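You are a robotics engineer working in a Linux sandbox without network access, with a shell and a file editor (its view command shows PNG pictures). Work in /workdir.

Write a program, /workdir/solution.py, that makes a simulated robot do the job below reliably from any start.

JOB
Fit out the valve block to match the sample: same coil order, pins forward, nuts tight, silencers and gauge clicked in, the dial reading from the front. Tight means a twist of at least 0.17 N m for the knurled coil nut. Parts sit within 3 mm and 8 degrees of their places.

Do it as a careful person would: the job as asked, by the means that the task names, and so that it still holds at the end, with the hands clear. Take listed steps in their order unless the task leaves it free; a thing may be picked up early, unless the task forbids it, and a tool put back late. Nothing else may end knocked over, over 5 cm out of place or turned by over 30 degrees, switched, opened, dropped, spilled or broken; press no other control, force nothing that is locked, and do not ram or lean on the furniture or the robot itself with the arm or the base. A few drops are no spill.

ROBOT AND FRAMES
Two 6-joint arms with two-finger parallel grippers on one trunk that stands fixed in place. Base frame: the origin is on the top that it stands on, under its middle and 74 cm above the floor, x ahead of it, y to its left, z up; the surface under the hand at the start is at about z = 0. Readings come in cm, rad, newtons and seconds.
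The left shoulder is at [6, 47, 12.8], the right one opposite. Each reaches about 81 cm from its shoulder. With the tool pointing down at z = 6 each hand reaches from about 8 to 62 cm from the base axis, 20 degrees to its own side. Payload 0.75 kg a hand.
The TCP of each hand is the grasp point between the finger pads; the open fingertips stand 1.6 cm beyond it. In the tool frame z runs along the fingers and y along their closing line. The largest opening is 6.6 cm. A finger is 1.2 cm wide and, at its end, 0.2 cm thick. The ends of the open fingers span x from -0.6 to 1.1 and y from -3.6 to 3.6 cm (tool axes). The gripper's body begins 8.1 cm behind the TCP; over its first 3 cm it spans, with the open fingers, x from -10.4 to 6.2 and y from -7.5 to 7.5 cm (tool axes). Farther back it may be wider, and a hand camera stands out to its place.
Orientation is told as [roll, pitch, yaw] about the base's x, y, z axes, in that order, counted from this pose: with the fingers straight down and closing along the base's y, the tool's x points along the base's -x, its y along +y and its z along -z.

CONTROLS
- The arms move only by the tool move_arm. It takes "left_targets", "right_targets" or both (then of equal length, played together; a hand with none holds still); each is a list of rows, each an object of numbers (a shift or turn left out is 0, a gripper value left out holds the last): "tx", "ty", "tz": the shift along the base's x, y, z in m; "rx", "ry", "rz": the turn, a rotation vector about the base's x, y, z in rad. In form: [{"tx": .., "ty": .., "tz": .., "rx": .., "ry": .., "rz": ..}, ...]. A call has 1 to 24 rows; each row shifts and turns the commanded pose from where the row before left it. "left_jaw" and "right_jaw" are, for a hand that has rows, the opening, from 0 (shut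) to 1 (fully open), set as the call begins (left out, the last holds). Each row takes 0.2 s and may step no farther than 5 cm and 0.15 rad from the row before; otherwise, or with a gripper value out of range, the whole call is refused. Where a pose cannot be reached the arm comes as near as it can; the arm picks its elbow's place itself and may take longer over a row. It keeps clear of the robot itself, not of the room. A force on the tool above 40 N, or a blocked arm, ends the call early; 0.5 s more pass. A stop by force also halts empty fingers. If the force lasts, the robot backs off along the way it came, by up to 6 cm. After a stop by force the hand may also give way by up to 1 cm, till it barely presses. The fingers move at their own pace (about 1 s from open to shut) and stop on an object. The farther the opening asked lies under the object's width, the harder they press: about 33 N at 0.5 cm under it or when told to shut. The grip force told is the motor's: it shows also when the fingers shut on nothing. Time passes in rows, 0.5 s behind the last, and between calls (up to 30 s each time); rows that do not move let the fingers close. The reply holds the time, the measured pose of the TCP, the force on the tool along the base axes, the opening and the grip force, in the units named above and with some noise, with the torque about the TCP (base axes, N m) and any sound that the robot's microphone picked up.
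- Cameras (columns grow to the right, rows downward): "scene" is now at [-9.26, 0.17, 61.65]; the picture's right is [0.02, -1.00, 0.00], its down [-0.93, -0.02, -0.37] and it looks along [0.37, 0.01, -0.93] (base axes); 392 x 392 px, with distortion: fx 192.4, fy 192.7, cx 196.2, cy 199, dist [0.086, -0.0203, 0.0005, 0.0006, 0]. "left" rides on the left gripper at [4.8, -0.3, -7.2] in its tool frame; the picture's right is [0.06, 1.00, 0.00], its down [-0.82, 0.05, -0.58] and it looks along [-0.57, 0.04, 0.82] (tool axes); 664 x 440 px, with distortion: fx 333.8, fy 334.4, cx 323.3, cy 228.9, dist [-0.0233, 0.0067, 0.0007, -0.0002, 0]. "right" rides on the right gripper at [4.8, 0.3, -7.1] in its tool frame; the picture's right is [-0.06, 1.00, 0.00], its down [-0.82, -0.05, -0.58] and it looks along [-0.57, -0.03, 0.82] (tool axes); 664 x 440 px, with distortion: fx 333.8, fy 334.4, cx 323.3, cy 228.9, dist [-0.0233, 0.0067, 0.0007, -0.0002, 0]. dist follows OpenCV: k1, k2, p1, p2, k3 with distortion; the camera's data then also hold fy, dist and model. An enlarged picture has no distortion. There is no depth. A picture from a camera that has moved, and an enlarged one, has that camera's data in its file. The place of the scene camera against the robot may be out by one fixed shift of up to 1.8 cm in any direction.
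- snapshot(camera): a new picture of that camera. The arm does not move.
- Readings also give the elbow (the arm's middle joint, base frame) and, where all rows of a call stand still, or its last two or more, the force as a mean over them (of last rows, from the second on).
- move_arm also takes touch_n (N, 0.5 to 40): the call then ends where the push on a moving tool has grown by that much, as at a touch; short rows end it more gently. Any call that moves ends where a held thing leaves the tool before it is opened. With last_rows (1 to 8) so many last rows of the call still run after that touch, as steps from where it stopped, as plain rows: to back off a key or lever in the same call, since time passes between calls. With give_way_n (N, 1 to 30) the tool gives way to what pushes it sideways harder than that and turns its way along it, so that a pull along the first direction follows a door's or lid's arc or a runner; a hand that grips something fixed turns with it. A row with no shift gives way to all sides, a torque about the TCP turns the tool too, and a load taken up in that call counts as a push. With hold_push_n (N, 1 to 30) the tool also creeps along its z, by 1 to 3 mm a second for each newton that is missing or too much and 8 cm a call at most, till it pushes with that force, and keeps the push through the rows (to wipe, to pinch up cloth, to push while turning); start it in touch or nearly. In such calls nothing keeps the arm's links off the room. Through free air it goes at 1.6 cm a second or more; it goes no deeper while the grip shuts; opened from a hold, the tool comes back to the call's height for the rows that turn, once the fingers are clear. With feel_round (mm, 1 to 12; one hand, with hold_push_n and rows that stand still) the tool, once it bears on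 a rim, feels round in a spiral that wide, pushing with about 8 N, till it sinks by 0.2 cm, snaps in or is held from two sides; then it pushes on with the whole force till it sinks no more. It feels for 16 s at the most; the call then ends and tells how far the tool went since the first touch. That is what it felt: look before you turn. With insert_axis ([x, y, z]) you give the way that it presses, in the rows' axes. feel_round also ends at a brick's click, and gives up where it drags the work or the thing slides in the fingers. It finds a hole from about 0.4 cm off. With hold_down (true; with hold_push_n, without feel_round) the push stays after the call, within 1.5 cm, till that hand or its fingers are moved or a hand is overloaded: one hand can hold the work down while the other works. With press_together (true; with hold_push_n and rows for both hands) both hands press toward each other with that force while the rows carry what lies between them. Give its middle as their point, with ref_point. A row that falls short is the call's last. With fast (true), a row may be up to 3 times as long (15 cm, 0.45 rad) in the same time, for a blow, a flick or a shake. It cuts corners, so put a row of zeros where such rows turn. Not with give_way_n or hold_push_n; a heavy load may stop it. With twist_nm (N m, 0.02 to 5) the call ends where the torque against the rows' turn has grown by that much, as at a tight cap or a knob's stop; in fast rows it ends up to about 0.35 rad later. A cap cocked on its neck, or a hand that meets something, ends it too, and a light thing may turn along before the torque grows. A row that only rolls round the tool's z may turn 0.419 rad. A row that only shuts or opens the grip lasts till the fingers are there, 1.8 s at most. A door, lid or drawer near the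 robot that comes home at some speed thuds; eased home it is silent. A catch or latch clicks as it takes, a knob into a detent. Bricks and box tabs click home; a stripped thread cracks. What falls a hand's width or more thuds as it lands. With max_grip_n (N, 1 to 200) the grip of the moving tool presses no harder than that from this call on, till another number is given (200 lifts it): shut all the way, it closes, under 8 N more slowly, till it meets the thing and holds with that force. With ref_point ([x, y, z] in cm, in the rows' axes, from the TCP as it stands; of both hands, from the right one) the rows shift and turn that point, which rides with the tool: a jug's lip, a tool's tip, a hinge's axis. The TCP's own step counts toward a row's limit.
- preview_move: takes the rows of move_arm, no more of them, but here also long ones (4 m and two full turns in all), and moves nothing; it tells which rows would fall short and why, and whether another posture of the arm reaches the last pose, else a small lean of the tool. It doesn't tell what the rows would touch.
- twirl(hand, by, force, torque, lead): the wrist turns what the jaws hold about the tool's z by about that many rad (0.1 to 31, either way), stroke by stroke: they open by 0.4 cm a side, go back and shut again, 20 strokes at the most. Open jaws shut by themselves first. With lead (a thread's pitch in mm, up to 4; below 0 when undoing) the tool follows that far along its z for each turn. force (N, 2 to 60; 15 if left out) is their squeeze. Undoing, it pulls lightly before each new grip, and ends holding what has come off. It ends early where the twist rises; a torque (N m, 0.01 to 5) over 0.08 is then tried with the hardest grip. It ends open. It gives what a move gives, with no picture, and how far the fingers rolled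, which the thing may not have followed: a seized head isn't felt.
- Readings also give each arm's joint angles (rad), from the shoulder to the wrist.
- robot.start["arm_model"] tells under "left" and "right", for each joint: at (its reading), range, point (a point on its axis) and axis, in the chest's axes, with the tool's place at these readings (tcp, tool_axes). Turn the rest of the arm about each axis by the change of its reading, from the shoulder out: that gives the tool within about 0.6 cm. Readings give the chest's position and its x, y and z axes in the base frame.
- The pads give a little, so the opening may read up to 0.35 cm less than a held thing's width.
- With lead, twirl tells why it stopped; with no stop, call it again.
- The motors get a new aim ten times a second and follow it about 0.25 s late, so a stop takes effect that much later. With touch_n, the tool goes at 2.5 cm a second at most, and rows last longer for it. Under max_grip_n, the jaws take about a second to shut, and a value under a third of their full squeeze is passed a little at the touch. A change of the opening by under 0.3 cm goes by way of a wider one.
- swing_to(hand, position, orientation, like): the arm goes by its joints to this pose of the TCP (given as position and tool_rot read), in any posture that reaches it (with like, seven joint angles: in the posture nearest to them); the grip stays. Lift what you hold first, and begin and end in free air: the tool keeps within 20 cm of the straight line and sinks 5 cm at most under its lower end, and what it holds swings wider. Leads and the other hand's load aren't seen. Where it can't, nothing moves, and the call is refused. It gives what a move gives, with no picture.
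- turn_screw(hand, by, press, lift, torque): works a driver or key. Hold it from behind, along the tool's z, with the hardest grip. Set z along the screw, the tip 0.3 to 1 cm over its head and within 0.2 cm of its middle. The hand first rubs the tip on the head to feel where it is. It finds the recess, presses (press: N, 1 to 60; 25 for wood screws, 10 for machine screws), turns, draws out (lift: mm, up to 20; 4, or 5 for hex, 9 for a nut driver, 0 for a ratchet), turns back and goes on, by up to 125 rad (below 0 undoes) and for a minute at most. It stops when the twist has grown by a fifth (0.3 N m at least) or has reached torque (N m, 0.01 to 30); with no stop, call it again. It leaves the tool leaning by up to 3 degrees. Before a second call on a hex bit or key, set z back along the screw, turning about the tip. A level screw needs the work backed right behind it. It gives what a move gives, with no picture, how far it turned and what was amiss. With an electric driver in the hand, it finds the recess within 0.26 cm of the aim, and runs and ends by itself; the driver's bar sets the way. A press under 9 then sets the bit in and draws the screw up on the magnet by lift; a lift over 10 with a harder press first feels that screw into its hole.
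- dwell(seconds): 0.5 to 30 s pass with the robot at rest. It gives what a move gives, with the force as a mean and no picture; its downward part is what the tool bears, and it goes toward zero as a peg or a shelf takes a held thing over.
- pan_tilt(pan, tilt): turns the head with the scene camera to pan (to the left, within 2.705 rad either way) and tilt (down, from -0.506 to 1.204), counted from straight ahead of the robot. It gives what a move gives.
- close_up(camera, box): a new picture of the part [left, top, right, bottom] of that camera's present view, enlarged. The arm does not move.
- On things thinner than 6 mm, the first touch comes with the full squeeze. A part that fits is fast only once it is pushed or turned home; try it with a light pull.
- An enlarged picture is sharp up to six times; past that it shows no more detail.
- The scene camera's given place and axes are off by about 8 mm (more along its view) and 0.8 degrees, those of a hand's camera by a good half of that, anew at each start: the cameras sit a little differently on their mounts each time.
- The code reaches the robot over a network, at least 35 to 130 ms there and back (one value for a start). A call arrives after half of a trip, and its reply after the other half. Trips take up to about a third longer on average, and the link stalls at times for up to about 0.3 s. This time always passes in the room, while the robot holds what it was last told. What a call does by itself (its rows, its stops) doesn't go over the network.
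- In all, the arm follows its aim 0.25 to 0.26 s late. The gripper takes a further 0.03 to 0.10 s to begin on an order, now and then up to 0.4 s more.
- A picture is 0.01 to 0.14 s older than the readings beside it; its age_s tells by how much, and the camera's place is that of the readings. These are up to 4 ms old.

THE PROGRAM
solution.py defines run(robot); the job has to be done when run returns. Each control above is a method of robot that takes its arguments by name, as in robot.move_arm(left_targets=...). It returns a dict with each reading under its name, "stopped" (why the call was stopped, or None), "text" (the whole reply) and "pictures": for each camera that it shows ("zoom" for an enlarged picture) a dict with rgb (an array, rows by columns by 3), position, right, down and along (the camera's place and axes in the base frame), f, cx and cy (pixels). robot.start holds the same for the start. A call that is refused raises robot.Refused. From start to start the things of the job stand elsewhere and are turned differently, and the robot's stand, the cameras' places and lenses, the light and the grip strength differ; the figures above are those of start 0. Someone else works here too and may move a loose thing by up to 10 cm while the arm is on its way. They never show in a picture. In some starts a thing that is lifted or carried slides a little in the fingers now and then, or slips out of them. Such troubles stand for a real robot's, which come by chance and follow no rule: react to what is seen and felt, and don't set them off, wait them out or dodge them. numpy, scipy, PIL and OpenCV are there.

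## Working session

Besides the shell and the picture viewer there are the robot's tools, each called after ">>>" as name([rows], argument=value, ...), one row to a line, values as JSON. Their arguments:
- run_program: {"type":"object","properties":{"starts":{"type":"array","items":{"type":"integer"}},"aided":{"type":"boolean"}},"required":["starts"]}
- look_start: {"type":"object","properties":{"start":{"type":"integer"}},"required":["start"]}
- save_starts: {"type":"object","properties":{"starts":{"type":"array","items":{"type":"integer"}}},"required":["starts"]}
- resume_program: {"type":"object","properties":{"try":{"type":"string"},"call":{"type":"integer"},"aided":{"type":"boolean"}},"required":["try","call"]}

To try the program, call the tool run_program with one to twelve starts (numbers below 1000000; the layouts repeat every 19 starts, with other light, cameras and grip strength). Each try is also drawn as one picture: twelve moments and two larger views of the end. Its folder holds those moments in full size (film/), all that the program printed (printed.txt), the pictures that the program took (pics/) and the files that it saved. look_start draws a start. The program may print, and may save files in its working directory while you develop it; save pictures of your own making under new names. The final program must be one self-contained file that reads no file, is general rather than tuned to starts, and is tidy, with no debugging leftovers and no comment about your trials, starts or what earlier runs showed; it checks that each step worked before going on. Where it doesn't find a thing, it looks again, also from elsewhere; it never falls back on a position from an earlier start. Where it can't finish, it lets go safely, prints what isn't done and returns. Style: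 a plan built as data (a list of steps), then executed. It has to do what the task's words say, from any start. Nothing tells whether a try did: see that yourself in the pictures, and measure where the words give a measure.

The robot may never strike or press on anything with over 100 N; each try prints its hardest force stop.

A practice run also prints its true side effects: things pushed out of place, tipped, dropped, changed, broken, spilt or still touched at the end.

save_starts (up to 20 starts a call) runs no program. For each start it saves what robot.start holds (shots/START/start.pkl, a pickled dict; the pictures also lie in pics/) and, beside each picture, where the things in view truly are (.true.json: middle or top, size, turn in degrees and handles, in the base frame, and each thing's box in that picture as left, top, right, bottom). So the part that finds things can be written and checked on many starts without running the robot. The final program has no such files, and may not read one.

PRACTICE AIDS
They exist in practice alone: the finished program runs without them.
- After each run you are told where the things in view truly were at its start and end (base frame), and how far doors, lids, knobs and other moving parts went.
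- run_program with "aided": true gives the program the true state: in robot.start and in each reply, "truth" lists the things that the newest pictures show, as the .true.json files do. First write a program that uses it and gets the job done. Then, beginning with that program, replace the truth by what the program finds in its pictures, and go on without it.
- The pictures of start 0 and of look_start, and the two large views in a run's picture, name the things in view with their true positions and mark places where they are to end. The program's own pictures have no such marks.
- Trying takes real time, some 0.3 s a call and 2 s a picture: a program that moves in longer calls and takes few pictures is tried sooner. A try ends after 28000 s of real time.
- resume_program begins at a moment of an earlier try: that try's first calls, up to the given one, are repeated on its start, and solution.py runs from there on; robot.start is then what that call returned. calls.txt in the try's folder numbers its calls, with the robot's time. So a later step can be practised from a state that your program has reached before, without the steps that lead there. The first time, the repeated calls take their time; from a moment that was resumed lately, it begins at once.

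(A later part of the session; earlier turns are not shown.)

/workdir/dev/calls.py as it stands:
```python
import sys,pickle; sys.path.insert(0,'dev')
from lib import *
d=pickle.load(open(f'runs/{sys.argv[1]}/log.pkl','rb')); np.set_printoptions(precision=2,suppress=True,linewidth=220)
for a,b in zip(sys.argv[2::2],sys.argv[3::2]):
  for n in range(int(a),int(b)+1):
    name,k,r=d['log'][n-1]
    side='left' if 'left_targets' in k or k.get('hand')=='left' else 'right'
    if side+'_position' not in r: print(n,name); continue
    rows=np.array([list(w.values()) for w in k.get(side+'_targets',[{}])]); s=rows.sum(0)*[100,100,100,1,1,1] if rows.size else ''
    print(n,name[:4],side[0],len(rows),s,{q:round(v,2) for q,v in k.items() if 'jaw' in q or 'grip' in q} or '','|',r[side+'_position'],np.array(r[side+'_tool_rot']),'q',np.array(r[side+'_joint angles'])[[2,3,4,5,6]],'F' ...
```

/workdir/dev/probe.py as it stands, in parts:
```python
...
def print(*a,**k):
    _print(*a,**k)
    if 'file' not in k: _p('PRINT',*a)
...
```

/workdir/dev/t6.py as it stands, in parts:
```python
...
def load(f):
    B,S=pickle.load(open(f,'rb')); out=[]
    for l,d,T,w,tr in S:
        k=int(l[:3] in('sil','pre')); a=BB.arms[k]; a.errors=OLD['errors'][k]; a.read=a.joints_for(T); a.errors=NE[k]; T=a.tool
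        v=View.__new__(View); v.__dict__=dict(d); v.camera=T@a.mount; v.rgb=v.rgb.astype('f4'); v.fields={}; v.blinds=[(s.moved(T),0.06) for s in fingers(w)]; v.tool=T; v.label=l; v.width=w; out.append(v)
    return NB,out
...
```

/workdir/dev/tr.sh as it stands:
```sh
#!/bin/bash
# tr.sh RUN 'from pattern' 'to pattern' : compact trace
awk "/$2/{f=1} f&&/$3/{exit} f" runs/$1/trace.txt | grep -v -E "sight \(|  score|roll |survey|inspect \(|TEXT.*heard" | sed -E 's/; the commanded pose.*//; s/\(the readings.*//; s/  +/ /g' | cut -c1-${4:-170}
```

>>> run_program(starts=[104,107,108,109,110,111,112,113,123,130,100,101])

```text
start 104: the program ran to its end; ended at 1115 s after 619 calls; force stops 0; side effects: none; picture: runs/023_start104/film.png
truly, at the start (base frame, cm): green valve coil middle [25.4, 32.8, 2.3], turned -99.0 degrees; orange valve coil middle [25.6, 25.7, 2.3], turned -10.0 degrees; blue valve coil middle [28.2, 39.1, 2.3], turned 5.0 degrees; knurled coil nut middle [21.3, 39.7, 1.5], turned -107.0 degrees; knurled coil nut middle [19.7, 34.7, 1.5], turned -107.0 degrees; knurled coil nut middle [18.2, 29.7, 1.5], turned -107.0 degrees; silencer middle [9.0, -11.5, 3.2], turned -105.0 degrees; silencer middle [7.8, -15.9, 3.2], turned -105.0 degrees; pressure gauge middle [6.2, -21.7, 2.7], turned -105.0 degrees; kit board middle [22.6, 33.8, 0.4], turned -107.0 degrees; green parts bin middle [50.5, -23.0, 3.8], turned -88.0 degrees
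truly, at the end (base frame, cm): green valve coil middle [22.9, 12.2, 6.7], turned -90.0 degrees; orange valve coil middle [22.9, 7.0, 6.7], turned -91.0 degrees; blue valve coil middle [22.9, 1.8, 6.7], turned -90.0 degrees; knurled coil nut middle [23.5, 1.8, 8.9], turned -159.0 degrees; knurled coil nut middle [23.5, 7.0, 8.9], turned -147.0 degrees; knurled coil nut middle [23.5, 12.2, 8.9], turned -80.0 degrees; silencer middle [16.9, 13.2, 3.4], turned -102.0 degrees; silencer middle [16.9, 0.8, 3.4], turned -150.0 degrees; pressure gauge middle [16.9, 7.0, 2.9], turned -90.0 degrees; kit board middle [22.6, 33.8, 0.4], turned -107.0 degrees; green parts bin middle [50.5, -23.0, 3.8], turned -88.0 degrees
Done.
calls 619 real 1488 cpu 117

start 107: the program ran to its end; ended at 1366 s after 715 calls; force stops 0; side effects: none; picture: runs/023_start107/film.png
truly, at the start (base frame, cm): green valve coil middle [6.6, 25.2, 2.3], turned -66.0 degrees; orange valve coil middle [8.0, 20.3, 2.3], turned -80.0 degrees; blue valve coil middle [5.2, 30.2, 2.3], turned -70.0 degrees; knurled coil nut middle [-0.2, 30.4, 1.5], turned 90.0 degrees; knurled coil nut middle [0.8, 23.6, 1.5], turned -74.0 degrees; knurled coil nut middle [2.2, 18.6, 1.5], turned -74.0 degrees; silencer middle [12.5, -10.4, 0.8], turned 126.0 degrees; silencer middle [15.9, -19.5, 3.2], turned -88.0 degrees; pressure gauge middle [16.1, -25.5, 2.7], turned -88.0 degrees; green parts bin middle [45.5, -28.0, 3.8], turned -88.0 degrees; kit board middle [15.5, -21.0, 1.1], turned -88.0 degrees; green parts bin middle [45.5, 81.0, 3.8], turned -87.0 degrees
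truly, at the end (base frame, cm): green valve coil middle [17.9, 7.2, 6.7], turned -90.0 degrees; orange valve coil middle [17.9, 2.0, 6.7], turned -90.0 degrees; blue valve coil middle [17.9, -3.3, 6.7], turned -90.0 degrees; knurled coil nut middle [18.5, 7.2, 8.9], turned 128.0 degrees; knurled coil nut middle [18.5, -3.2, 8.9], turned 2.0 degrees; knurled coil nut middle [18.5, 2.0, 8.9], turned -42.0 degrees; silencer middle [11.9, -4.2, 3.4], turned 23.0 degrees; silencer middle [11.9, 8.2, 3.4], turned -23.0 degrees; pressure gauge middle [11.9, 2.0, 2.9], turned -90.0 degrees; green parts bin middle [45.5, -28.0, 3.8], turned -88.0 degrees; kit board middle [16.1, -19.3, 1.1], turned -93.0 degrees; kit board middle [3.7, 24.4, 0.4], turned -74.0 degrees
left silencer in: something is in the way to the silencer
Done.
calls 715 real 1761 cpu 194

start 108: the program ran to its end; ended at 1368 s after 699 calls; force stops 0; side effects: none; picture: runs/023_start108/film.png
truly, at the start (base frame, cm): green valve coil middle [27.2, 20.5, 2.3], turned -65.0 degrees; orange valve coil middle [28.7, 15.6, 2.3], turned -79.0 degrees; blue valve coil middle [25.6, 25.5, 2.3], turned -69.0 degrees; knurled coil nut middle [19.9, 23.7, 1.5], turned -73.0 degrees; knurled coil nut middle [21.4, 18.7, 1.5], turned -73.0 degrees; knurled coil nut middle [23.0, 13.8, 1.5], turned -73.0 degrees; silencer middle [29.0, -20.1, 2.5], turned 132.0 degrees; silencer middle [8.1, -18.7, 3.2], turned -57.0 degrees; pressure gauge middle [13.0, -28.8, 2.0], turned -177.0 degrees; kit board middle [24.3, 19.6, 0.4], turned -73.0 degrees; kit board middle [8.5, -20.3, 1.1], turned -57.0 degrees; green parts bin middle [50.5, -38.0, 3.8], turned -88.0 degrees
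truly, at the end (base frame, cm): green valve coil middle [22.9, -2.8, 6.7], turned -90.0 degrees; orange valve coil middle [22.9, -8.0, 6.7], turned -91.0 degrees; blue valve coil middle [22.9, -13.2, 6.7], turned -91.0 degrees; knurled coil nut middle [23.5, -2.8, 8.9], turned -40.0 degrees; knurled coil nut middle [23.5, -13.2, 8.9], turned -116.0 degrees; knurled coil nut middle [23.5, -8.0, 8.9], turned -126.0 degrees; silencer middle [16.9, -1.8, 3.4], turned -138.0 degrees; silencer middle [16.9, -14.2, 3.4], turned -102.0 degrees; pressure gauge middle [16.9, -8.0, 2.9], turned -90.0 degrees; green parts bin middle [50.5, -38.0, 3.8], turned -88.0 degrees; kit board middle [24.0, 19.2, 0.4], turned -73.0 degrees; green parts bin middle [50.5, 71.0, 3.8], turned -87.0 degrees; kit board middle [8.5, -20.2, 1.1], turned -57.0 degrees
gauge in: the right arm was stopped: stopped in row 1 (right hand): the held thing left the tool; the commanded pose is now the measured one
Done.
calls 699 real 1788 cpu 222

start 109: the program ran to its end; ended at 980 s after 532 calls; force stops 0; side effects: none; picture: runs/023_start109/film.png
truly, at the start (base frame, cm): green valve coil middle [13.5, 24.7, 2.3], turned -86.0 degrees; orange valve coil middle [13.2, 19.6, 2.3], turned -100.0 degrees; blue valve coil middle [13.8, 29.9, 2.3], turned -90.0 degrees; knurled coil nut middle [7.8, 30.3, 1.5], turned -94.0 degrees; knurled coil nut middle [7.5, 25.1, 1.5], turned -94.0 degrees; knurled coil nut middle [7.2, 19.9, 1.5], turned -94.0 degrees; silencer middle [4.2, -9.2, 3.2], turned -79.0 degrees; silencer middle [5.0, -13.6, 3.2], turned -79.0 degrees; pressure gauge middle [7.1, -24.2, 2.0], turned 64.0 degrees; kit board middle [10.5, 24.9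, 0.4], turned -94.0 degrees; green parts bin middle [50.5, -28.0, 3.8], turned -88.0 degrees
truly, at the end (base frame, cm): green valve coil middle [22.9, 7.2, 6.7], turned -90.0 degrees; orange valve coil middle [22.9, 2.0, 6.7], turned -90.0 degrees; blue valve coil middle [22.9, -3.2, 6.7], turned -90.0 degrees; knurled coil nut middle [23.5, 7.2, 8.9], turned -23.0 degrees; knurled coil nut middle [23.5, 2.0, 8.9], turned -15.0 degrees; knurled coil nut middle [23.5, -3.2, 8.9], turned -26.0 degrees; silencer middle [16.9, -4.2, 3.4], turned 34.0 degrees; silencer middle [16.9, 8.2, 3.4], turned -124.0 degrees; pressure gauge middle [16.9, 2.0, 2.9], turned -90.0 degrees; green parts bin middle [50.5, -28.0, 3.8], turned -88.0 degrees; kit board middle [10.5, 24.9, 0.4], turned -94.0 degrees
Done.
calls 532 real 1360 cpu 113

start 110: the program ran to its end; ended at 1156 s after 598 calls; force stops 0; side effects: none; picture: runs/023_start110/film.png
truly, at the start (base frame, cm): green valve coil middle [27.4, 20.1, 2.3], turned -56.0 degrees; orange valve coil middle [29.6, 15.6, 2.3], turned -70.0 degrees; blue valve coil middle [25.1, 24.8, 2.3], turned -60.0 degrees; knurled coil nut middle [19.7, 22.2, 1.5], turned -64.0 degrees; knurled coil nut middle [22.0, 17.5, 1.5], turned -64.0 degrees; knurled coil nut middle [24.3, 12.9, 1.5], turned -64.0 degrees; silencer middle [16.8, -18.1, 3.2], turned -79.0 degrees; silencer middle [17.7, -22.5, 3.2], turned -79.0 degrees; pressure gauge middle [18.9, -28.4, 2.7], turned -79.0 degrees; kit board middle [24.7, 18.9, 0.4], turned -64.0 degrees; kit board middle [17.5, -24.0, 1.1], turned -79.0 degrees; green parts bin middle [60.5, -33.0, 3.8], turned -88.0 degrees
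truly, at the end (base frame, cm): green valve coil middle [32.9, 2.2, 6.7], turned -90.0 degrees; orange valve coil middle [32.9, -3.0, 6.7], turned -90.0 degrees; blue valve coil middle [32.9, -8.1, 6.7], turned -90.0 degrees; knurled coil nut middle [33.5, -3.0, 8.9], turned 29.0 degrees; knurled coil nut middle [33.5, 2.2, 8.9], turned -24.0 degrees; knurled coil nut middle [33.5, -8.2, 8.9], turned -169.0 degrees; silencer middle [26.9, 3.2, 3.4], turned -124.0 degrees; silencer middle [26.9, -9.2, 3.4], turned -101.0 degrees; pressure gauge middle [26.9, -3.0, 2.9], turned -86.0 degrees; kit board middle [17.6, -23.9, 1.1], turned -78.0 degrees; kit board middle [24.8, 18.8, 0.4], turned -63.0 degrees; green parts bin middle [60.5, -33.0, 3.8], turned -88.0 degrees
Done.
calls 598 real 1550 cpu 134

start 111: the program ran to its end; ended at 1135 s after 600 calls; force stops 0; side effects: none; picture: runs/023_start111/film.png
truly, at the start (base frame, cm): green valve coil middle [9.9, -24.1, 2.3], turned 108.0 degrees; orange valve coil middle [7.4, -19.5, 2.3], turned 48.0 degrees; blue valve coil middle [10.8, -29.2, 2.3], turned 104.0 degrees; knurled coil nut middle [16.7, -28.3, 1.5], turned 100.0 degrees; knurled coil nut middle [16.6, -21.8, 1.5], turned 81.0 degrees; knurled coil nut middle [15.0, -18.0, 1.5], turned 100.0 degrees; silencer middle [29.0, 15.9, 3.2], turned 104.0 degrees; silencer middle [27.9, 20.3, 3.2], turned 104.0 degrees; pressure gauge middle [10.4, 25.8, 2.0], turned 177.0 degrees; kit board middle [28.0, 21.9, 1.1], turned 104.0 degrees; kit board middle [12.9, -23.6, 0.4], turned 100.0 degrees
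truly, at the end (base frame, cm): green valve coil middle [12.1, -2.2, 6.7], turned 90.0 degrees; orange valve coil middle [12.1, 3.0, 6.7], turned 90.0 degrees; blue valve coil middle [12.1, 8.2, 6.7], turned 90.0 degrees; knurled coil nut middle [11.5, 8.2, 8.9], turned 37.0 degrees; knurled coil nut middle [11.5, -2.2, 8.9], turned -45.0 degrees; knurled coil nut middle [11.5, 3.0, 8.9], turned 18.0 degrees; silencer middle [18.1, -3.2, 3.4], turned 104.0 degrees; silencer middle [18.1, 9.2, 3.4], turned 125.0 degrees; pressure gauge middle [18.1, 3.0, 2.9], turned 90.0 degrees; kit board middle [28.0, 21.9, 1.1], turned 104.0 degrees; kit board middle [12.9, -23.6, 0.4], turned 100.0 degrees
middle coil on: the coil is no longer where it was
Done.
calls 600 real 1516 cpu 144

start 112: the program ran to its end; ended at 1244 s after 631 calls; force stops 0; side effects: none; picture: runs/023_start112/film.png
truly, at the start (base frame, cm): green valve coil middle [17.0, 14.8, 2.3], turned -98.0 degrees; orange valve coil middle [15.0, 10.0, 2.3], turned 22.0 degrees; blue valve coil middle [18.5, 19.8, 2.3], turned -102.0 degrees; knurled coil nut middle [12.7, 21.5, 1.5], turned -106.0 degrees; knurled coil nut middle [11.3, 16.6, 1.5], turned -106.0 degrees; knurled coil nut middle [9.8, 11.6, 1.5], turned -106.0 degrees; silencer middle [15.9, -18.5, 2.5], turned 38.0 degrees; silencer middle [36.2, -17.6, 3.2], turned -120.0 degrees; pressure gauge middle [33.3, -22.8, 2.7], turned -120.0 degrees; kit board middle [35.0, -18.7, 1.1], turned -120.0 degrees; kit board middle [14.2, 15.7, 0.4], turned -106.0 degrees; green parts bin middle [55.5, -33.0, 3.8], turned -88.0 degrees
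truly, at the end (base frame, cm): green valve coil middle [27.9, 2.2, 6.7], turned -90.0 degrees; orange valve coil middle [27.9, -3.0, 6.7], turned -90.0 degrees; blue valve coil middle [27.9, -8.2, 6.7], turned -90.0 degrees; knurled coil nut middle [28.5, 2.2, 8.9], turned -150.0 degrees; knurled coil nut middle [28.5, -8.2, 8.9], turned -121.0 degrees; knurled coil nut middle [28.5, -3.0, 8.9], turned -117.0 degrees; silencer middle [21.9, 3.2, 3.4], turned -9.0 degrees; silencer middle [21.9, -9.2, 3.4], turned -121.0 degrees; pressure gauge middle [21.9, -3.0, 2.9], turned -90.0 degrees; green parts bin middle [55.5, -33.0, 3.8], turned -88.0 degrees; kit board middle [35.1, -18.6, 1.1], turned -120.0 degrees; kit board middle [14.2, 15.7, 0.4], turned -106.0 degrees
left nut tight: the nut is no longer where it was
left nut tight: the left arm was stopped: stopped in row 5 (left hand): the held thing left the tool; the commanded pose is now the measured one
Done.
calls 631 real 1660 cpu 188

start 113: the program ran to its end; ended at 1024 s after 552 calls; force stops 0; side effects: none; picture: runs/023_start113/film.png
truly, at the start (base frame, cm): green valve coil middle [21.5, 26.6, 2.3], turned -62.0 degrees; orange valve coil middle [23.2, 21.9, 2.3], turned -76.0 degrees; blue valve coil middle [19.8, 31.5, 2.3], turned -66.0 degrees; knurled coil nut middle [14.1, 29.6, 1.5], turned -70.0 degrees; knurled coil nut middle [15.8, 24.7, 1.5], turned -70.0 degrees; knurled coil nut middle [17.6, 19.8, 1.5], turned -70.0 degrees; silencer middle [28.7, -21.7, 3.2], turned -111.0 degrees; silencer middle [27.1, -25.9, 3.2], turned -111.0 degrees; pressure gauge middle [12.7, -30.6, 2.0], turned -37.0 degrees; kit board middle [18.7, 25.7, 0.4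], turned -70.0 degrees; kit board middle [26.1, -27.1, 1.1], turned -111.0 degrees; green parts bin middle [45.5, -33.0, 3.8], turned -88.0 degrees
truly, at the end (base frame, cm): green valve coil middle [17.9, 2.2, 6.7], turned -91.0 degrees; orange valve coil middle [17.9, -3.0, 6.7], turned -90.0 degrees; blue valve coil middle [17.9, -8.2, 6.7], turned -90.0 degrees; knurled coil nut middle [18.5, 2.2, 8.9], turned -19.0 degrees; knurled coil nut middle [18.5, -8.2, 8.9], turned 142.0 degrees; knurled coil nut middle [18.5, -3.0, 8.9], turned -16.0 degrees; silencer middle [11.9, 3.2, 3.4], turned -109.0 degrees; silencer middle [11.9, -9.2, 3.4], turned -111.0 degrees; pressure gauge middle [11.9, -3.0, 2.9], turned -90.0 degrees; green parts bin middle [45.5, -33.0, 3.8], turned -88.0 degrees; kit board middle [26.2, -27.1, 1.1], turned -111.0 degrees; kit board middle [18.7, 25.7, 0.4], turned -70.0 degrees; green parts bin middle [45.5, 76.0, 3.8], turned -87.0 degrees
Done.
calls 552 real 1396 cpu 116

start 123: the program ran to its end; ended at 1202 s after 643 calls; force stops 0; side effects: none; picture: runs/023_start123/film.png
truly, at the start (base frame, cm): green valve coil middle [25.4, 32.8, 2.3], turned -99.0 degrees; orange valve coil middle [25.6, 25.7, 2.3], turned -10.0 degrees; blue valve coil middle [28.2, 39.1, 2.3], turned 5.0 degrees; knurled coil nut middle [21.3, 39.7, 1.5], turned -107.0 degrees; knurled coil nut middle [19.7, 34.7, 1.5], turned -107.0 degrees; knurled coil nut middle [18.2, 29.7, 1.5], turned -107.0 degrees; silencer middle [9.0, -11.5, 3.2], turned -105.0 degrees; silencer middle [7.8, -15.9, 3.2], turned -105.0 degrees; pressure gauge middle [6.2, -21.7, 2.7], turned -105.0 degrees; kit board middle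 [22.6, 33.8, 0.4], turned -107.0 degrees; green parts bin middle [50.5, -23.0, 3.8], turned -88.0 degrees
truly, at the end (base frame, cm): green valve coil middle [22.9, 12.2, 6.7], turned -91.0 degrees; orange valve coil middle [22.9, 7.0, 6.7], turned -90.0 degrees; blue valve coil middle [22.9, 1.8, 6.7], turned -91.0 degrees; knurled coil nut middle [23.5, 7.0, 8.9], turned -157.0 degrees; knurled coil nut middle [23.5, 1.8, 8.9], turned -100.0 degrees; knurled coil nut middle [23.5, 12.2, 8.9], turned -43.0 degrees; silencer middle [16.9, 0.8, 3.4], turned -125.0 degrees; silencer middle [16.9, 13.2, 3.4], turned 101.0 degrees; pressure gauge middle [16.9, 7.0, 2.9], turned -90.0 degrees; kit board middle [22.6, 33.8, 0.4], turned -107.0 degrees; green parts bin middle [50.5, -23.0, 3.8], turned -88.0 degrees
left silencer in: the silencer does not sit right
Done.
calls 643 real 1600 cpu 149

start 130: the program ran to its end; ended at 1150 s after 611 calls; force stops 0; side effects: none; picture: runs/023_start130/film.png
truly, at the start (base frame, cm): green valve coil middle [9.9, -24.1, 2.3], turned 108.0 degrees; orange valve coil middle [7.4, -19.5, 2.3], turned 48.0 degrees; blue valve coil middle [10.8, -29.2, 2.3], turned 104.0 degrees; knurled coil nut middle [16.7, -28.3, 1.5], turned 100.0 degrees; knurled coil nut middle [16.6, -21.8, 1.5], turned 81.0 degrees; knurled coil nut middle [15.0, -18.0, 1.5], turned 100.0 degrees; silencer middle [29.0, 15.9, 3.2], turned 104.0 degrees; silencer middle [27.9, 20.3, 3.2], turned 104.0 degrees; pressure gauge middle [10.4, 25.8, 2.0], turned 177.0 degrees; kit board middle [28.0, 21.9, 1.1], turned 104.0 degrees; kit board middle [12.9, -23.6, 0.4], turned 100.0 degrees
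truly, at the end (base frame, cm): green valve coil middle [12.1, -2.2, 6.7], turned 90.0 degrees; orange valve coil middle [12.1, 3.0, 6.7], turned 90.0 degrees; blue valve coil middle [12.1, 8.2, 6.7], turned 92.0 degrees; knurled coil nut middle [11.5, 3.0, 8.9], turned -28.0 degrees; knurled coil nut middle [11.5, 8.2, 8.9], turned -1.0 degrees; knurled coil nut middle [11.5, -2.2, 8.9], turned -4.0 degrees; silencer middle [18.1, -3.2, 3.4], turned 104.0 degrees; silencer middle [18.1, 9.2, 3.4], turned 125.0 degrees; pressure gauge middle [18.1, 3.0, 2.9], turned 90.0 degrees; kit board middle [28.0, 21.9, 1.1], turned 105.0 degrees; kit board middle [12.9, -23.6, 0.4], turned 100.0 degrees
Done.
calls 611 real 1516 cpu 117

start 100: the program ran to its end; ended at 1014 s after 536 calls; force stops 0; side effects: none; picture: runs/023_start100/film.png
truly, at the start (base frame, cm): green valve coil middle [22.5, 28.5, 2.3], turned -67.0 degrees; orange valve coil middle [23.8, 23.6, 2.3], turned -81.0 degrees; blue valve coil middle [20.5, 34.7, 2.3], turned -36.0 degrees; knurled coil nut middle [15.3, 32.1, 1.5], turned -75.0 degrees; knurled coil nut middle [16.7, 27.1, 1.5], turned -75.0 degrees; knurled coil nut middle [18.0, 22.0, 1.5], turned -75.0 degrees; silencer middle [40.4, -12.6, 3.2], turned -86.0 degrees; silencer middle [40.7, -17.1, 3.2], turned -86.0 degrees; pressure gauge middle [22.3, -33.5, 2.0], turned 33.0 degrees; kit board middle [19.6, 27.8, 0.4], turned -75.0 degrees; kit board middle [40.3, -18.6, 1.1], turned -86.0 degrees
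truly, at the end (base frame, cm): green valve coil middle [32.9, 7.2, 6.7], turned -90.0 degrees; orange valve coil middle [32.9, 2.0, 6.7], turned -90.0 degrees; blue valve coil middle [32.9, -3.2, 6.7], turned -90.0 degrees; knurled coil nut middle [33.5, 2.0, 8.9], turned -39.0 degrees; knurled coil nut middle [33.5, 7.2, 8.9], turned -28.0 degrees; knurled coil nut middle [33.5, -3.2, 8.9], turned -45.0 degrees; silencer middle [26.9, 8.2, 3.4], turned -79.0 degrees; silencer middle [26.9, -4.2, 3.4], turned -86.0 degrees; pressure gauge middle [26.9, 2.0, 2.9], turned -90.0 degrees; kit board middle [19.6, 27.8, 0.4], turned -75.0 degrees; kit board middle [40.4, -18.5, 1.1], turned -86.0 degrees; green parts bin middle [60.5, -28.0, 3.8], turned -88.0 degrees
Done.
calls 536 real 1371 cpu 116

start 101: the program ran to its end; ended at 1022 s after 557 calls; force stops 0; side effects: none; picture: runs/023_start101/film.png
truly, at the start (base frame, cm): green valve coil middle [18.0, 26.8, 2.3], turned -83.0 degrees; orange valve coil middle [20.1, 19.8, 2.3], turned -20.0 degrees; blue valve coil middle [18.1, 32.1, 2.3], turned -87.0 degrees; knurled coil nut middle [12.9, 33.0, 1.5], turned 33.0 degrees; knurled coil nut middle [12.0, 27.0, 1.5], turned -91.0 degrees; knurled coil nut middle [12.0, 21.8, 1.5], turned -91.0 degrees; silencer middle [12.0, -16.6, 3.2], turned -87.0 degrees; silencer middle [12.2, -21.1, 3.2], turned -87.0 degrees; pressure gauge middle [12.5, -27.1, 2.7], turned -87.0 degrees; kit board middle [15.0, 26.9, 0.4], turned -91.0 degrees; green parts bin middle [50.5, -28.0, 3.8], turned -88.0 degrees; kit board middle [11.8, -22.6, 1.1], turned -87.0 degrees
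truly, at the end (base frame, cm): green valve coil middle [22.9, 7.2, 6.7], turned -91.0 degrees; orange valve coil middle [22.9, 2.0, 6.7], turned -91.0 degrees; blue valve coil middle [22.9, -3.2, 6.7], turned -89.0 degrees; knurled coil nut middle [23.5, -3.2, 8.9], turned 89.0 degrees; knurled coil nut middle [23.5, 2.0, 8.9], turned -96.0 degrees; knurled coil nut middle [23.5, 7.2, 8.9], turned -39.0 degrees; silencer middle [16.9, 8.2, 3.4], turned -109.0 degrees; silencer middle [16.9, -4.2, 3.4], turned -110.0 degrees; pressure gauge middle [16.9, 2.0, 2.9], turned -90.0 degrees; kit board middle [15.0, 26.9, 0.4], turned -91.0 degrees; green parts bin middle [50.5, -28.0, 3.8], turned -88.0 degrees; kit board middle [11.7, -22.4, 1.1], turned -87.0 degrees
Done.
calls 557 real 1402 cpu 115
```

```bash
cd /workdir; cp -r src dev/src_v023; bash dev/tr.sh 023_start107 'perform .left silencer' 'perform .right silencer' 200; echo; bash dev/tr.sh 023_start123 'perform .left silencer' 'perform .right silencer' 200
```

```text
534 perform (left silencer in) cpu 119
539 identify silencer 1 False 0.79 [ 14.73 -8.89 0.77 106.92 35.19 -105.96] up [-1. -0. -0.01]
543 identify silencer 2 True 0.77 [ 14.69 -8.9 0.89 105.75 34.82 -106.86] up [-1. -0. 0.01]
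544 next_move ([ 14.69 -8.9 0.89 105.75 34.82 -106.86]) -> (right, w1.56, [ -0.99 0. 3.72 -0. -54.46 0. ], [12.13 -4.13 0.9 0. 0. 44.88], 1)
550 PRINT left silencer in: something is in the way to the silencer
550 recover () cpu 132
571 identify silencer 2 True 0.72 [ 16.5 -18.11 0.73 0.04 -0.06 -0. ] up [0. 0. 1.]
572 next_move ([ 16.5 -18.11 0.73 0.04 -0.06 -0. ]) -> (right, w1.56, [-0. -0. 3.8 0. -0. 67.5], [12.16 8.27 0.9 0. 0. 67.39], 0)
588 load silencer like 0.70 swung 0.71 held [ -0.02 -0.02 -3.71 -0.54 0.03 -67.37] change [ 0.01 -0.02 -0.03 0.43 0.38 -0. ]
588 aim [ 0.01 0.01 0. -0.09 -0.11 -0.02]
592 push to z 5.31 off [ 0. -0. -0.03] F [-0.1 1.4 2.3] w 1.44
593 push to z 4.61 off [-0.01 -0.01 0.11] F [0.2 1.3 3.1] w 1.44
594 push to z 4.36 off [-0.01 -0. 0.37] F [-0.4 -3.5 -0.1] w 1.44
595 push to z 4.11 off [0.02 0.1 0.6 ] F [-0.8 -7.8 3.8] w 1.44
596 push to z 3.86 off [0. 0.01 0.74] F [ 0.2 -1.8 12.1] w 1.44
600 confirm 0.87 [0.02 0.01 0.05 0. 0.06 0. ]

475 perform (left silencer in) cpu 82
479 identify silencer 1 False 0.72 [ 8.77 -15.85 0.77 0.1 -0.07 -0. ] up [0. 0. 1.]
480 next_move ([ 8.77 -15.85 0.77 0.1 -0.07 -0. ]) -> (right, w1.56, [ 0.15 0.36 4.02 -8.44 12.63 67.14], [ 17.6 13.29 0.9 -0. -0. -157.19], 0)
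495 load silencer like 0.68 swung 0.69 held [ 0.64 0. -4.47 8.4 -12.68 -67.16] change [0.03 0. 0.4 0.09 0.15 0.02]
495 aim [ 0.04 -0.01 -0. 0.01 -0.05 -0.05]
503 push to z 6.09 off [-0.01 0.15 0.28] F [-0.2 1.5 3.4] w 1.46
504 push to z 5.39 off [0. 0.14 0.31] F [0.5 2.8 2.1] w 1.46
505 push to z 5.14 off [0.02 0.1 0.27] F [ 0.2 -0.3 5.7] w 1.46
514 identify silencer 1 False 0.65 [17.68 13.24 0.44 -0.06 -0.34 0. ] up [ 0.01 -0. 1. ]
514 confirm 0.59 [ 0.04 -0.05 -1.12 -0.73 -0.52 0. ]
514 PRINT left silencer in: the silencer does not sit right
514 recover () cpu 98
519 identify silencer 1 False 0.68 [17.67 13.2 0.36 -0.15 -0.56 0. ] up [ 0.01 -0. 1. ]
520 next_move ([17.67 13.2 0.36 -0.15 -0.56 0. ]) -> (left, w1.56, [-0. 0. 3.8 0. -0. 0. ], [17.6 13.29 0.9 0. 0. 0.32], 0)
534 load silencer like 0.73 swung 0.74 held [ 0.04 -0.05 -3.74 -0.36 0.16 0.07] change [ 0. -0.05 0.09 0.41 0.34 0. ]
534 aim [ 0.07 0.02 0.01 0.19 -0.12 -0.01]
538 push to z 5.35 off [ 0.02 -0.08 0.11] F [ 0.6 -0.2 2.7] w 1.46
539 push to z 4.65 off [ 0.02 -0.07 0.09] F [0. 0.6 3.6] w 1.46
540 push to z 4.40 off [ 0.02 -0.09 0.26] F [-0.2 -0.9 4. ] w 1.46
544 confirm 0.80 [ 0.03 -0. 0.02 0.05 0.03 0. ]
```

```bash
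cd /workdir; bash dev/tr.sh 023_start108 'perform .gauge' 'xxx' 200; echo; bash dev/tr.sh 023_start112 'perform .left nut' 'perform .middle nut' 200; cat dev/shots.py
```

```text
584 perform (gauge in) cpu 129
587 identify gauge 1 False 0.69 [ 12.57 -28.85 0.04 0.14 0.19 -87.44] up [-0. -0. 1.]
588 next_move ([ 12.57 -28.85 0.04 0.14 0.19 -87.44]) -> (right, w4.00, [ 0. 0. 3.7 -0. -0. -157.51], [16.51 -8.13 0.9 0. 0. -0.04], 0)
599 TEXT move_arm ['stopped in row 1 (right hand): the held thing left the tool
599 PRINT gauge in: the right arm was stopped: stopped in row 1 (right hand): the held thing left the tool
599 recover () cpu 136
607 identify gauge 1 False 0.12 [ 17.41 -7.41 2.41 0.15 0.14 174.81] up [0. 0. 1.]
610 identify gauge 2 True 0.19 [ 16.48 -8.28 3.75 -12.25 -7.49 0.81] up [-0.13 -0.21 -0.97]
627 identify gauge 2 True 0.80 [ 12.58 -28.21 0.23 44.14 46.69 -104.98] up [-0.79 -0.2 0.58]
628 next_move ([ 12.58 -28.21 0.23 44.14 46.69 -104.98]) -> (right, w4.00, [ -0.87 -0.22 3.96 53.43 6.64 -157.66], [16.51 -8.13 0.9 0. 0. 44.96], 1)
647 load gauge like 0.89 swung 0.90 held [ 1.75 -0.01 -3.68 -53.37 -6.4 157.69] change [ 0. 0.01 0. -0.11 -0.18 -0.08]
647 aim [0. 0. 0. 0. 0. 0.]
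651 push to z 5.59 off [0.13 0.18 0.15] F [1. 2.2 1.7] w 3.87
661 identify gauge 2 True 0.92 [16.53 -8.13 0.97 -0.31 -0.08 68.58] up [-0. -0. 1.]
662 next_move ([16.53 -8.13 0.97 -0.31 -0.08 68.58]) -> (right, w4.00, [ -0. 0. 3.7 -0. -0. -45. ], [16.51 -8.13 0.9 0. 0. -0.04], 0)
676 load gauge like 0.82 swung 0.82 held [ 0.06 -0.01 -3.71 -0.33 -0.31 44.81] change [-0.02 -0.01 0.02 0.31 -0.24 0.15]
676 aim [-0. -0.01 -0.02 0.04 0. -0.08]
685 push to z 5.29 off [0.06 0.1 0.67] F [-1.8 -5. 17.2] w 3.84
687 load gauge like 0.83 swung 0.83 held [ 0.08 -0.01 -3.71 -0.43 -0.64 44.84] change [-0.02 0. 0. -0.03 -0.33 -0.02]
687 aim [ 0.01 -0.02 0.01 0.06 -0. -0.1 ]
691 push to z 5.32 off [-0.02 -0.02 0.02] F [0.9 1.8 1.8] w 3.84
692 push to z 4.62 off [-0.01 0. -0.01] F [0.9 1. 2.3] w 3.84
696 confirm 0.97 [-0. 0.02 0. 0.03 -0.05 -0.12]
696 recover () cpu 222
699 PRINT Done.
699 PRINT calls 699 real 1788 cpu 222

183 perform (left nut tight) cpu 75
186 identify nut 1 False 0.77 [12.97 21.53 0.85 -0.33 -0.09 0. ] up [ 0. -0.01 1. ]
187 next_move ([12.97 21.53 0.85 -0.33 -0.09 0. ]) -> (left, w2.35, [ -0. 0. 1.9 -0. -0. -67.5], [28.46 2.01 8.2 0. 0. 67.01], 0)
191 PRINT left nut tight: the nut is no longer where it was
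191 recover () cpu 78
211 identify nut 2 True 0.79 [18.02 17.18 0.88 0.26 0.04 0.18] up [-0. 0. 1.]
212 next_move ([18.02 17.18 0.88 0.26 0.04 0.18]) -> (left, w2.35, [ -0. 0. 1.9 -0. -0. -67.5], [ 28.46 2.01 8.2 0. 0. -23. ], 0)
227 load nut like 0.65 swung 0.65 held [-0.01 -0.01 -2.01 -0.04 0.05 67.21] change [-0.01 -0.01 0.03 -0.06 0.05 0. ]
227 aim [ 0.01 -0.01 0. 0.01 -0.06 0.02]
230 push to z 10.62 off [ 0.02 -0.15 0.55] F [ 0.8 -2.1 12.4] w 2.26
231 TEXT move_arm ['stopped in row 5 (left hand): the held thing left the tool
231 PRINT left nut tight: the left arm was stopped: stopped in row 5 (left hand): the held thing left the tool
231 recover () cpu 108
240 identify nut 2 True 0.79 [28.47 2.03 9. 0.4 0.12 0.01] up [-0. 0.01 1. ]
291 TEXT move_arm ['stopped in row 17 (left hand): the torque grew by the amount asked
309 confirm 0.72 [-0. -0.05 0.07 -0.23 -0.26 0. ]
import sys; sys.path.insert(0,'dev')
from lib import *; from replay import Replay; from mont import mont
R=Replay('runs/'+sys.argv[1]); out=sys.argv[2]; cols=int(sys.argv[3]); sc=float(sys.argv[4]); ims=[];lab=[]
for a in sys.argv[5:]:
    n=int(a)
    while n not in R.files: n-=1
    ims.append(cv2.imread(R.files[n])); lab.append(n)
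mont(ims,cols,out,sc,lab)
```

```bash
cd /workdir; awk '/perform .left silencer/{f=1} f&&/perform .right silencer/{exit} f' runs/023_start123/trace.txt | cut -c1-200 | grep -v survey; python dev/calls.py 023_start123 503 510 528 533 | cut -c1-220; python dev/shots.py 023_start123 v/a.png 3 0.65 489 495 509 514 519 526
```

```text
475 perform (left silencer in) cpu 82
479     identify silencer 1 False 0.72 [ 8.77 -15.85 0.77 0.1 -0.07 -0. ] up [0. 0. 1.]
479   inspect (silencer, [ 8.93 -15.87 0.5 0. 0. 0. ]) -> [ 8.77 -15.85 0.77 0.1 -0.07 -0. ]
480   next_move ([ 8.77 -15.85 0.77 0.1 -0.07 -0. ]) -> (right, w1.56, [ 0.15 0.36 4.02 -8.44 12.63 67.14], [ 17.6 13.29 0.9 -0. -0. -157.19], 0)
484   sight (silencer, [ 8.77 -15.85 0.77 0.1 -0.07 -0. ]) -> [ 8.76 -15.83 0.72 0.13 -0.07 -0. ]
484       score 0.73
486   sight (silencer, [ 8.76 -15.83 0.72 0.13 -0.07 -0. ]) -> [ 8.78 -15.81 0.74 0.08 -0.05 -0. ]
486       score 0.70
488   sight (silencer, [ 8.78 -15.81 0.74 0.08 -0.05 -0. ]) -> [ 8.77 -15.84 0.72 0.08 -0.09 -0. ]
488       score 0.73
495     load silencer like 0.68 swung 0.69 held [ 0.64 0. -4.47 8.4 -12.68 -67.16] change [0.03 0. 0.4 0.09 0.15 0.02]
495     aim [ 0.04 -0.01 -0. 0.01 -0.05 -0.05]
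503       push to z 6.09 off [-0.01 0.15 0.28] F [-0.2 1.5 3.4] w 1.46
504       push to z 5.39 off [0. 0.14 0.31] F [0.5 2.8 2.1] w 1.46
505    TEXT move_arm ['heard: snap']
505       push to z 5.14 off [0.02 0.1 0.27] F [ 0.2 -0.3 5.7] w 1.46
509   sight (silencer, [17.6 13.29 0.9 0. 0. 0.32]) -> [17.64 13.24 -0.22 -0.74 -0.52 0.33]
509       score 0.59
514     identify silencer 1 False 0.65 [17.68 13.24 0.44 -0.06 -0.34 0. ] up [ 0.01 -0. 1. ]
514   inspect (silencer, [17.6 13.29 0.9 0. 0. 0.32]) -> [17.68 13.24 0.44 -0.06 -0.34 0. ]
514     confirm 0.59 [ 0.04 -0.05 -1.12 -0.73 -0.52 0. ]
514 PRINT left silencer in: the silencer does not sit right
514 recover () cpu 98
519     identify silencer 1 False 0.68 [17.67 13.2 0.36 -0.15 -0.56 0. ] up [ 0.01 -0. 1. ]
519   inspect (silencer, [17.6 13.29 1.4 0. 0. 0.32]) -> [17.67 13.2 0.36 -0.15 -0.56 0. ]
520   next_move ([17.67 13.2 0.36 -0.15 -0.56 0. ]) -> (left, w1.56, [-0. 0. 3.8 0. -0. 0. ], [17.6 13.29 0.9 0. 0. 0.32], 0)
524   sight (silencer, [17.67 13.2 0.36 -0.15 -0.56 0. ]) -> [17.71 13.27 0.9 0.12 -0.36 0. ]
524       score 0.72
526   sight (silencer, [17.71 13.27 0.9 0.12 -0.36 0. ]) -> [17.71 13.28 0.91 0.13 -0.36 0. ]
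526       score 0.74
528   sight (silencer, [17.71 13.28 0.91 0.13 -0.36 0. ]) -> [17.74 13.23 0.94 0.06 -0.47 0. ]
528       score 0.68
530    TEXT move_arm ['heard: pop']
534     load silencer like 0.73 swung 0.74 held [ 0.04 -0.05 -3.74 -0.36 0.16 0.07] change [ 0. -0.05 0.09 0.41 0.34 0. ]
534     aim [ 0.07 0.02 0.01 0.19 -0.12 -0.01]
538       push to z 5.35 off [ 0.02 -0.08 0.11] F [ 0.6 -0.2 2.7] w 1.46
539       push to z 4.65 off [ 0.02 -0.07 0.09] F [0. 0.6 3.6] w 1.46
540    TEXT move_arm ['heard: snap']
540       push to z 4.40 off [ 0.02 -0.09 0.26] F [-0.2 -0.9 4. ] w 1.46
544   sight (silencer, [17.6 13.29 0.9 0. 0. 0.32]) -> [17.63 13.28 0.92 0.05 0.03 0.32]
544       score 0.80
544     confirm 0.80 [ 0.03 -0. 0.02 0.05 0.03 0. ]
503 move r 6 [ 0.03 -0.06 -1.39 -0.    0.   -0.01]  | [17.7, 11.64, 5.8] [-0.02  0.2  -1.56] q [0.   0.85 0.07 1.27 2.9 ] F [-0.2, 1.5, 3.4] 0.01 1.46
504 move r 6 [ 0.    0.01 -0.7   0.   -0.    0.  ]  | [17.72, 11.62, 5.13] [-0.01  0.2  -1.56] q [0.   0.87 0.06 1.25 2.9 ] F [0.5, 2.8, 2.1] 0.0 1.46
505 move r 4 [-0.07  0.02 -0.25  0.    0.   -0.  ]  | [17.74, 11.58, 4.84] [-0.02  0.2  -1.56] q [0.   0.88 0.06 1.24 2.9 ] F [0.2, -0.3, 5.7] 0.01 1.46
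506 move r 5 [0. 0. 0. 0. 0. 0.] {'right_jaw': 0.46, 'max_grip_n': 200} | [17.72, 11.5, 4.6] [-0.02  0.2  -1.56] q [0.   0.88 0.06 1.24 2.9 ] F [-1.7, -6.4, 1.0] 0.01 3.05
507 move r 6 [-0.   -0.65  4.95  0.03 -0.01  0.  ]  | [17.59, 10.67, 7.65] [-0.02  0.19 -1.56] q [0.   0.88 0.07 1.3  2.9 ] F [-0.1, 2.4, -3.6] 0.0 3.05
508 move r 6 [-0.3  -0.24  4.66 -0.03  0.01 -0.  ]  | [17.53, 10.58, 13.92] [-0.02  0.2  -1.56] q [0.   0.69 0.06 1.49 2.91] F [-2.4, -12.2, -2.6] 0.03 3.05
509 close_up
510 move r 24 [ 17.18 -52.11  13.79  -0.24  -0.16   1.32]  | [34.95, -41.29, 28.15] [ 0.    0.03 -0.23] q [0.   1.6  0.01 1.75 0.41] F [5.4, 1.0, 2.6] 0.01 3.05
528 close_up
529 move l 5 [0. 0. 0. 0. 0. 0.] {'left_jaw': 0.0, 'max_grip_n': 200} | [17.1, 14.18, 4.58] [0.03 0.04 0.02] q [0.   2.01 0.04 1.01 1.22] F [-0.1, -1.4, 3.9] -0.05 1.46
530 move l 7 [ 0.15 -0.55  3.54 -0.03 -0.01 -0.01]  | [17.12, 14.15, 7.26] [0.03 0.04 0.02] q [0.   1.97 0.04 1.09 1.23] F [-0.3, 0.5, -4.5] 0.05 1.46
531 move l 6 [-0.33  0.09  7.31 -0.    0.   -0.01]  | [17.01, 14.09, 14.15] [0.02 0.05 0.01] q [0.   1.83 0.04 1.32 1.23] F [0.9, -0.2, -3.4] -0.01 1.46
532 move l 3 [-0.01  0.04  0.2  -0.    0.01  0.01]  | [16.84, 14.1, 14.58] [0.02 0.06 0.01] q [0.   1.83 0.05 1.33 1.23] F [0.1, 0.3, -4.6] 0.0 1.46
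533 move l 9 [-0.02  0.36 -7.47  0.03  0.01  0.01]  | [16.99, 14.28, 8.18] [0.03 0.06 0.02] q [0.   1.96 0.05 1.13 1.22] F [0.2, -2.2, 2.6] -0.04 1.46
```

View /workdir/v/a.png

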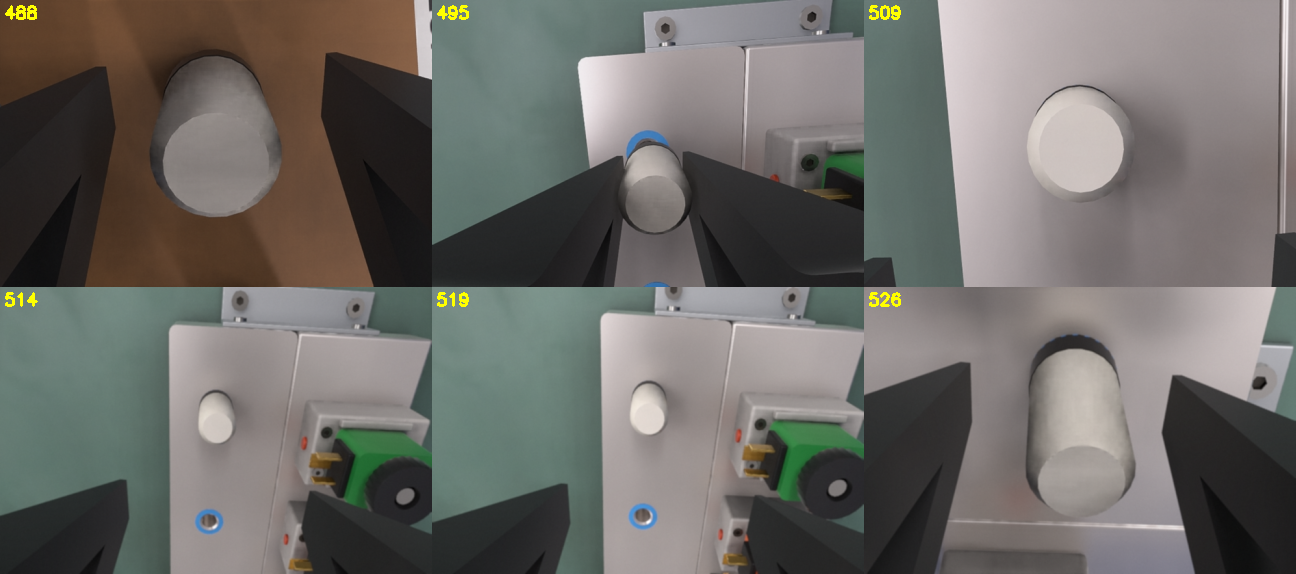

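```bash
cd /workdir; python - <<'E'
import pickle,glob,collections
c=collections.Counter()
for d in sorted(glob.glob('runs/02[23]*')):
    L=pickle.load(open(d+'/log.pkl','rb'))
    for n,k,r in L['log']:
        for l in r['text'].split('\n'):
            if 'heard' in l: c[n,l[:60]]+=1
for k,v in c.most_common(): print(v,k)
E
awk '/perform .left silencer/{f=1} f&&/recover/{exit} f' runs/023_start107/trace.txt | cut -c1-250;  python dev/calls.py 023_start107 545 556 | cut -c1-220; grep boards runs/023_start107/trace.txt; python dev/shots.py 023_start107 v/a.png 2 0.9 539 543 548 571
```

```text
72 ('move_arm', 'heard: snap')
1 ('move_arm', 'heard: pop')
534 perform (left silencer in) cpu 119
539     identify silencer 1 False 0.79 [ 14.73 -8.89 0.77 106.92 35.19 -105.96] up [-1. -0. -0.01]
543     identify silencer 2 True 0.77 [ 14.69 -8.9 0.89 105.75 34.82 -106.86] up [-1. -0. 0.01]
543   survey sil72(15,-9 L) gau70(15,-25) sil61(15,-19)
543   inspect (silencer, [ 13.6 -8.27 1.3 106.66 34.66 -106.66]) -> [ 14.69 -8.9 0.89 105.75 34.82 -106.86]
544   next_move ([ 14.69 -8.9 0.89 105.75 34.82 -106.86]) -> (right, w1.56, [ -0.99 0. 3.72 -0. -54.46 0. ], [12.13 -4.13 0.9 0. 0. 44.88], 1)
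549   sight (silencer, [ 14.69 -8.9 0.89 105.75 34.82 -106.86]) -> [ 14.75 -8.91 0.8 106.5 34.9 -106.45]
549       score 0.80
550 PRINT left silencer in: something is in the way to the silencer
545 move r 24 [13.09 -7.22  3.76 -0.09 -0.32  0.6 ]  | [23.2, -17.99, 18.43] [-0.04  0.29  2.92] q [ 0.    1.89 -0.3   1.3  -1.65] F [1.6, 5.8, 0.7] -0.08 4.23
546 move r 11 [-12.84   5.57  -3.64   0.03  -0.31   0.77]  | [10.65, -12.5, 14.62] [-0.03  0.61 -2.58] q [ 0.    2.16 -0.68  0.98 -1.62] F [-0.6, 5.5, 1.0] -0.15 4.23
547 move r 5 [0. 0. 0. 0. 0. 0.] {'right_jaw': 0.36, 'max_grip_n': 200} | [10.65, -12.53, 14.58] [-0.03  0.61 -2.58] q [ 0.    2.16 -0.69  0.97 -1.62] F [-1.1, 3.9, 0.3] -0.15 2.34
548 move r 13 [ -0.11   0.15 -11.14  -0.03  -0.01   0.01]  | [10.5, -12.48, 4.24] [-0.01  0.61 -2.56] q [ 0.    2.32 -0.92  0.72 -1.27] F [-0.3, 1.2, 2.4] -0.14 2.34
549 close_up
550 move r 5 [ 1.12  0.98 -1.59  0.02 -0.01 -0.01]  | [11.42, -11.02, 3.48] [-0.04  0.65 -2.56] q [ 0.    2.31 -1.04  0.67 -1.19] F [-1.6, -9.7, 22.2] -0.15 2.38
551 move l 5 [0. 0. 0. 0. 0. 0.] {'left_jaw': 0.58, 'max_grip_n': 200} | [30.28, 46.64, 28.33] [-0.06  0.03  0.02] q [0.   1.74 0.06 1.78 0.  ] F [-0.5, 0.1, 0.6] 0.01 3.81
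552 move r 5 [0. 0. 0. 0. 0. 0.] {'right_jaw': 0.36, 'max_grip_n': 200} | [11.43, -10.95, 3.49] [-0.04  0.65 -2.56] q [ 0.    2.31 -1.04  0.67 -1.19] F [-1.0, -8.2, 22.1] -0.2 2.38
553 move r 6 [-1.65 -0.57  4.05  0.04 -0.01  0.02]  | [9.98, -11.97, 6.0] [-0.04  0.65 -2.56] q [ 0.    2.31 -0.94  0.74 -1.26] F [-0.6, 5.0, -3.7] 0.16 2.34
554 move r 7 [-0.12 -0.1   8.49  0.    0.01  0.  ]  | [9.89, -12.35, 14.04] [-0.04  0.64 -2.56] q [ 0.    2.19 -0.73  0.95 -1.57] F [0.9, 0.0, -4.0] 0.14 2.34
555 move r 24 [ 22.49 -23.72   9.07   0.58   0.42  -2.53]  | [32.16, -35.44, 23.23] [-0.22  0.07  1.05] q [ 0.    1.87 -0.23  1.51 -0.48] F [0.6, 0.3, -3.6] 0.09 2.34
556 move r 12 [ -1.43 -11.36   4.45   0.25   0.08  -1.1 ]  | [30.88, -46.87, 27.91] [ 0.01  0.01 -0.04] q [0.   1.75 0.01 1.75 0.04] F [0.7, 0.8, -2.7] 0.01 2.34
92 boards ['[ 10.37 -19.53 18.58 -11.9 ]', '[ 10.41 -29.11 18.68 -11.91]', '[ 10.35 -23.97 18.59 -11.87]', '[ 10.45 -29.11 18.68 -11.83]', '[53.49 24.68 57.66 49.17]']
```

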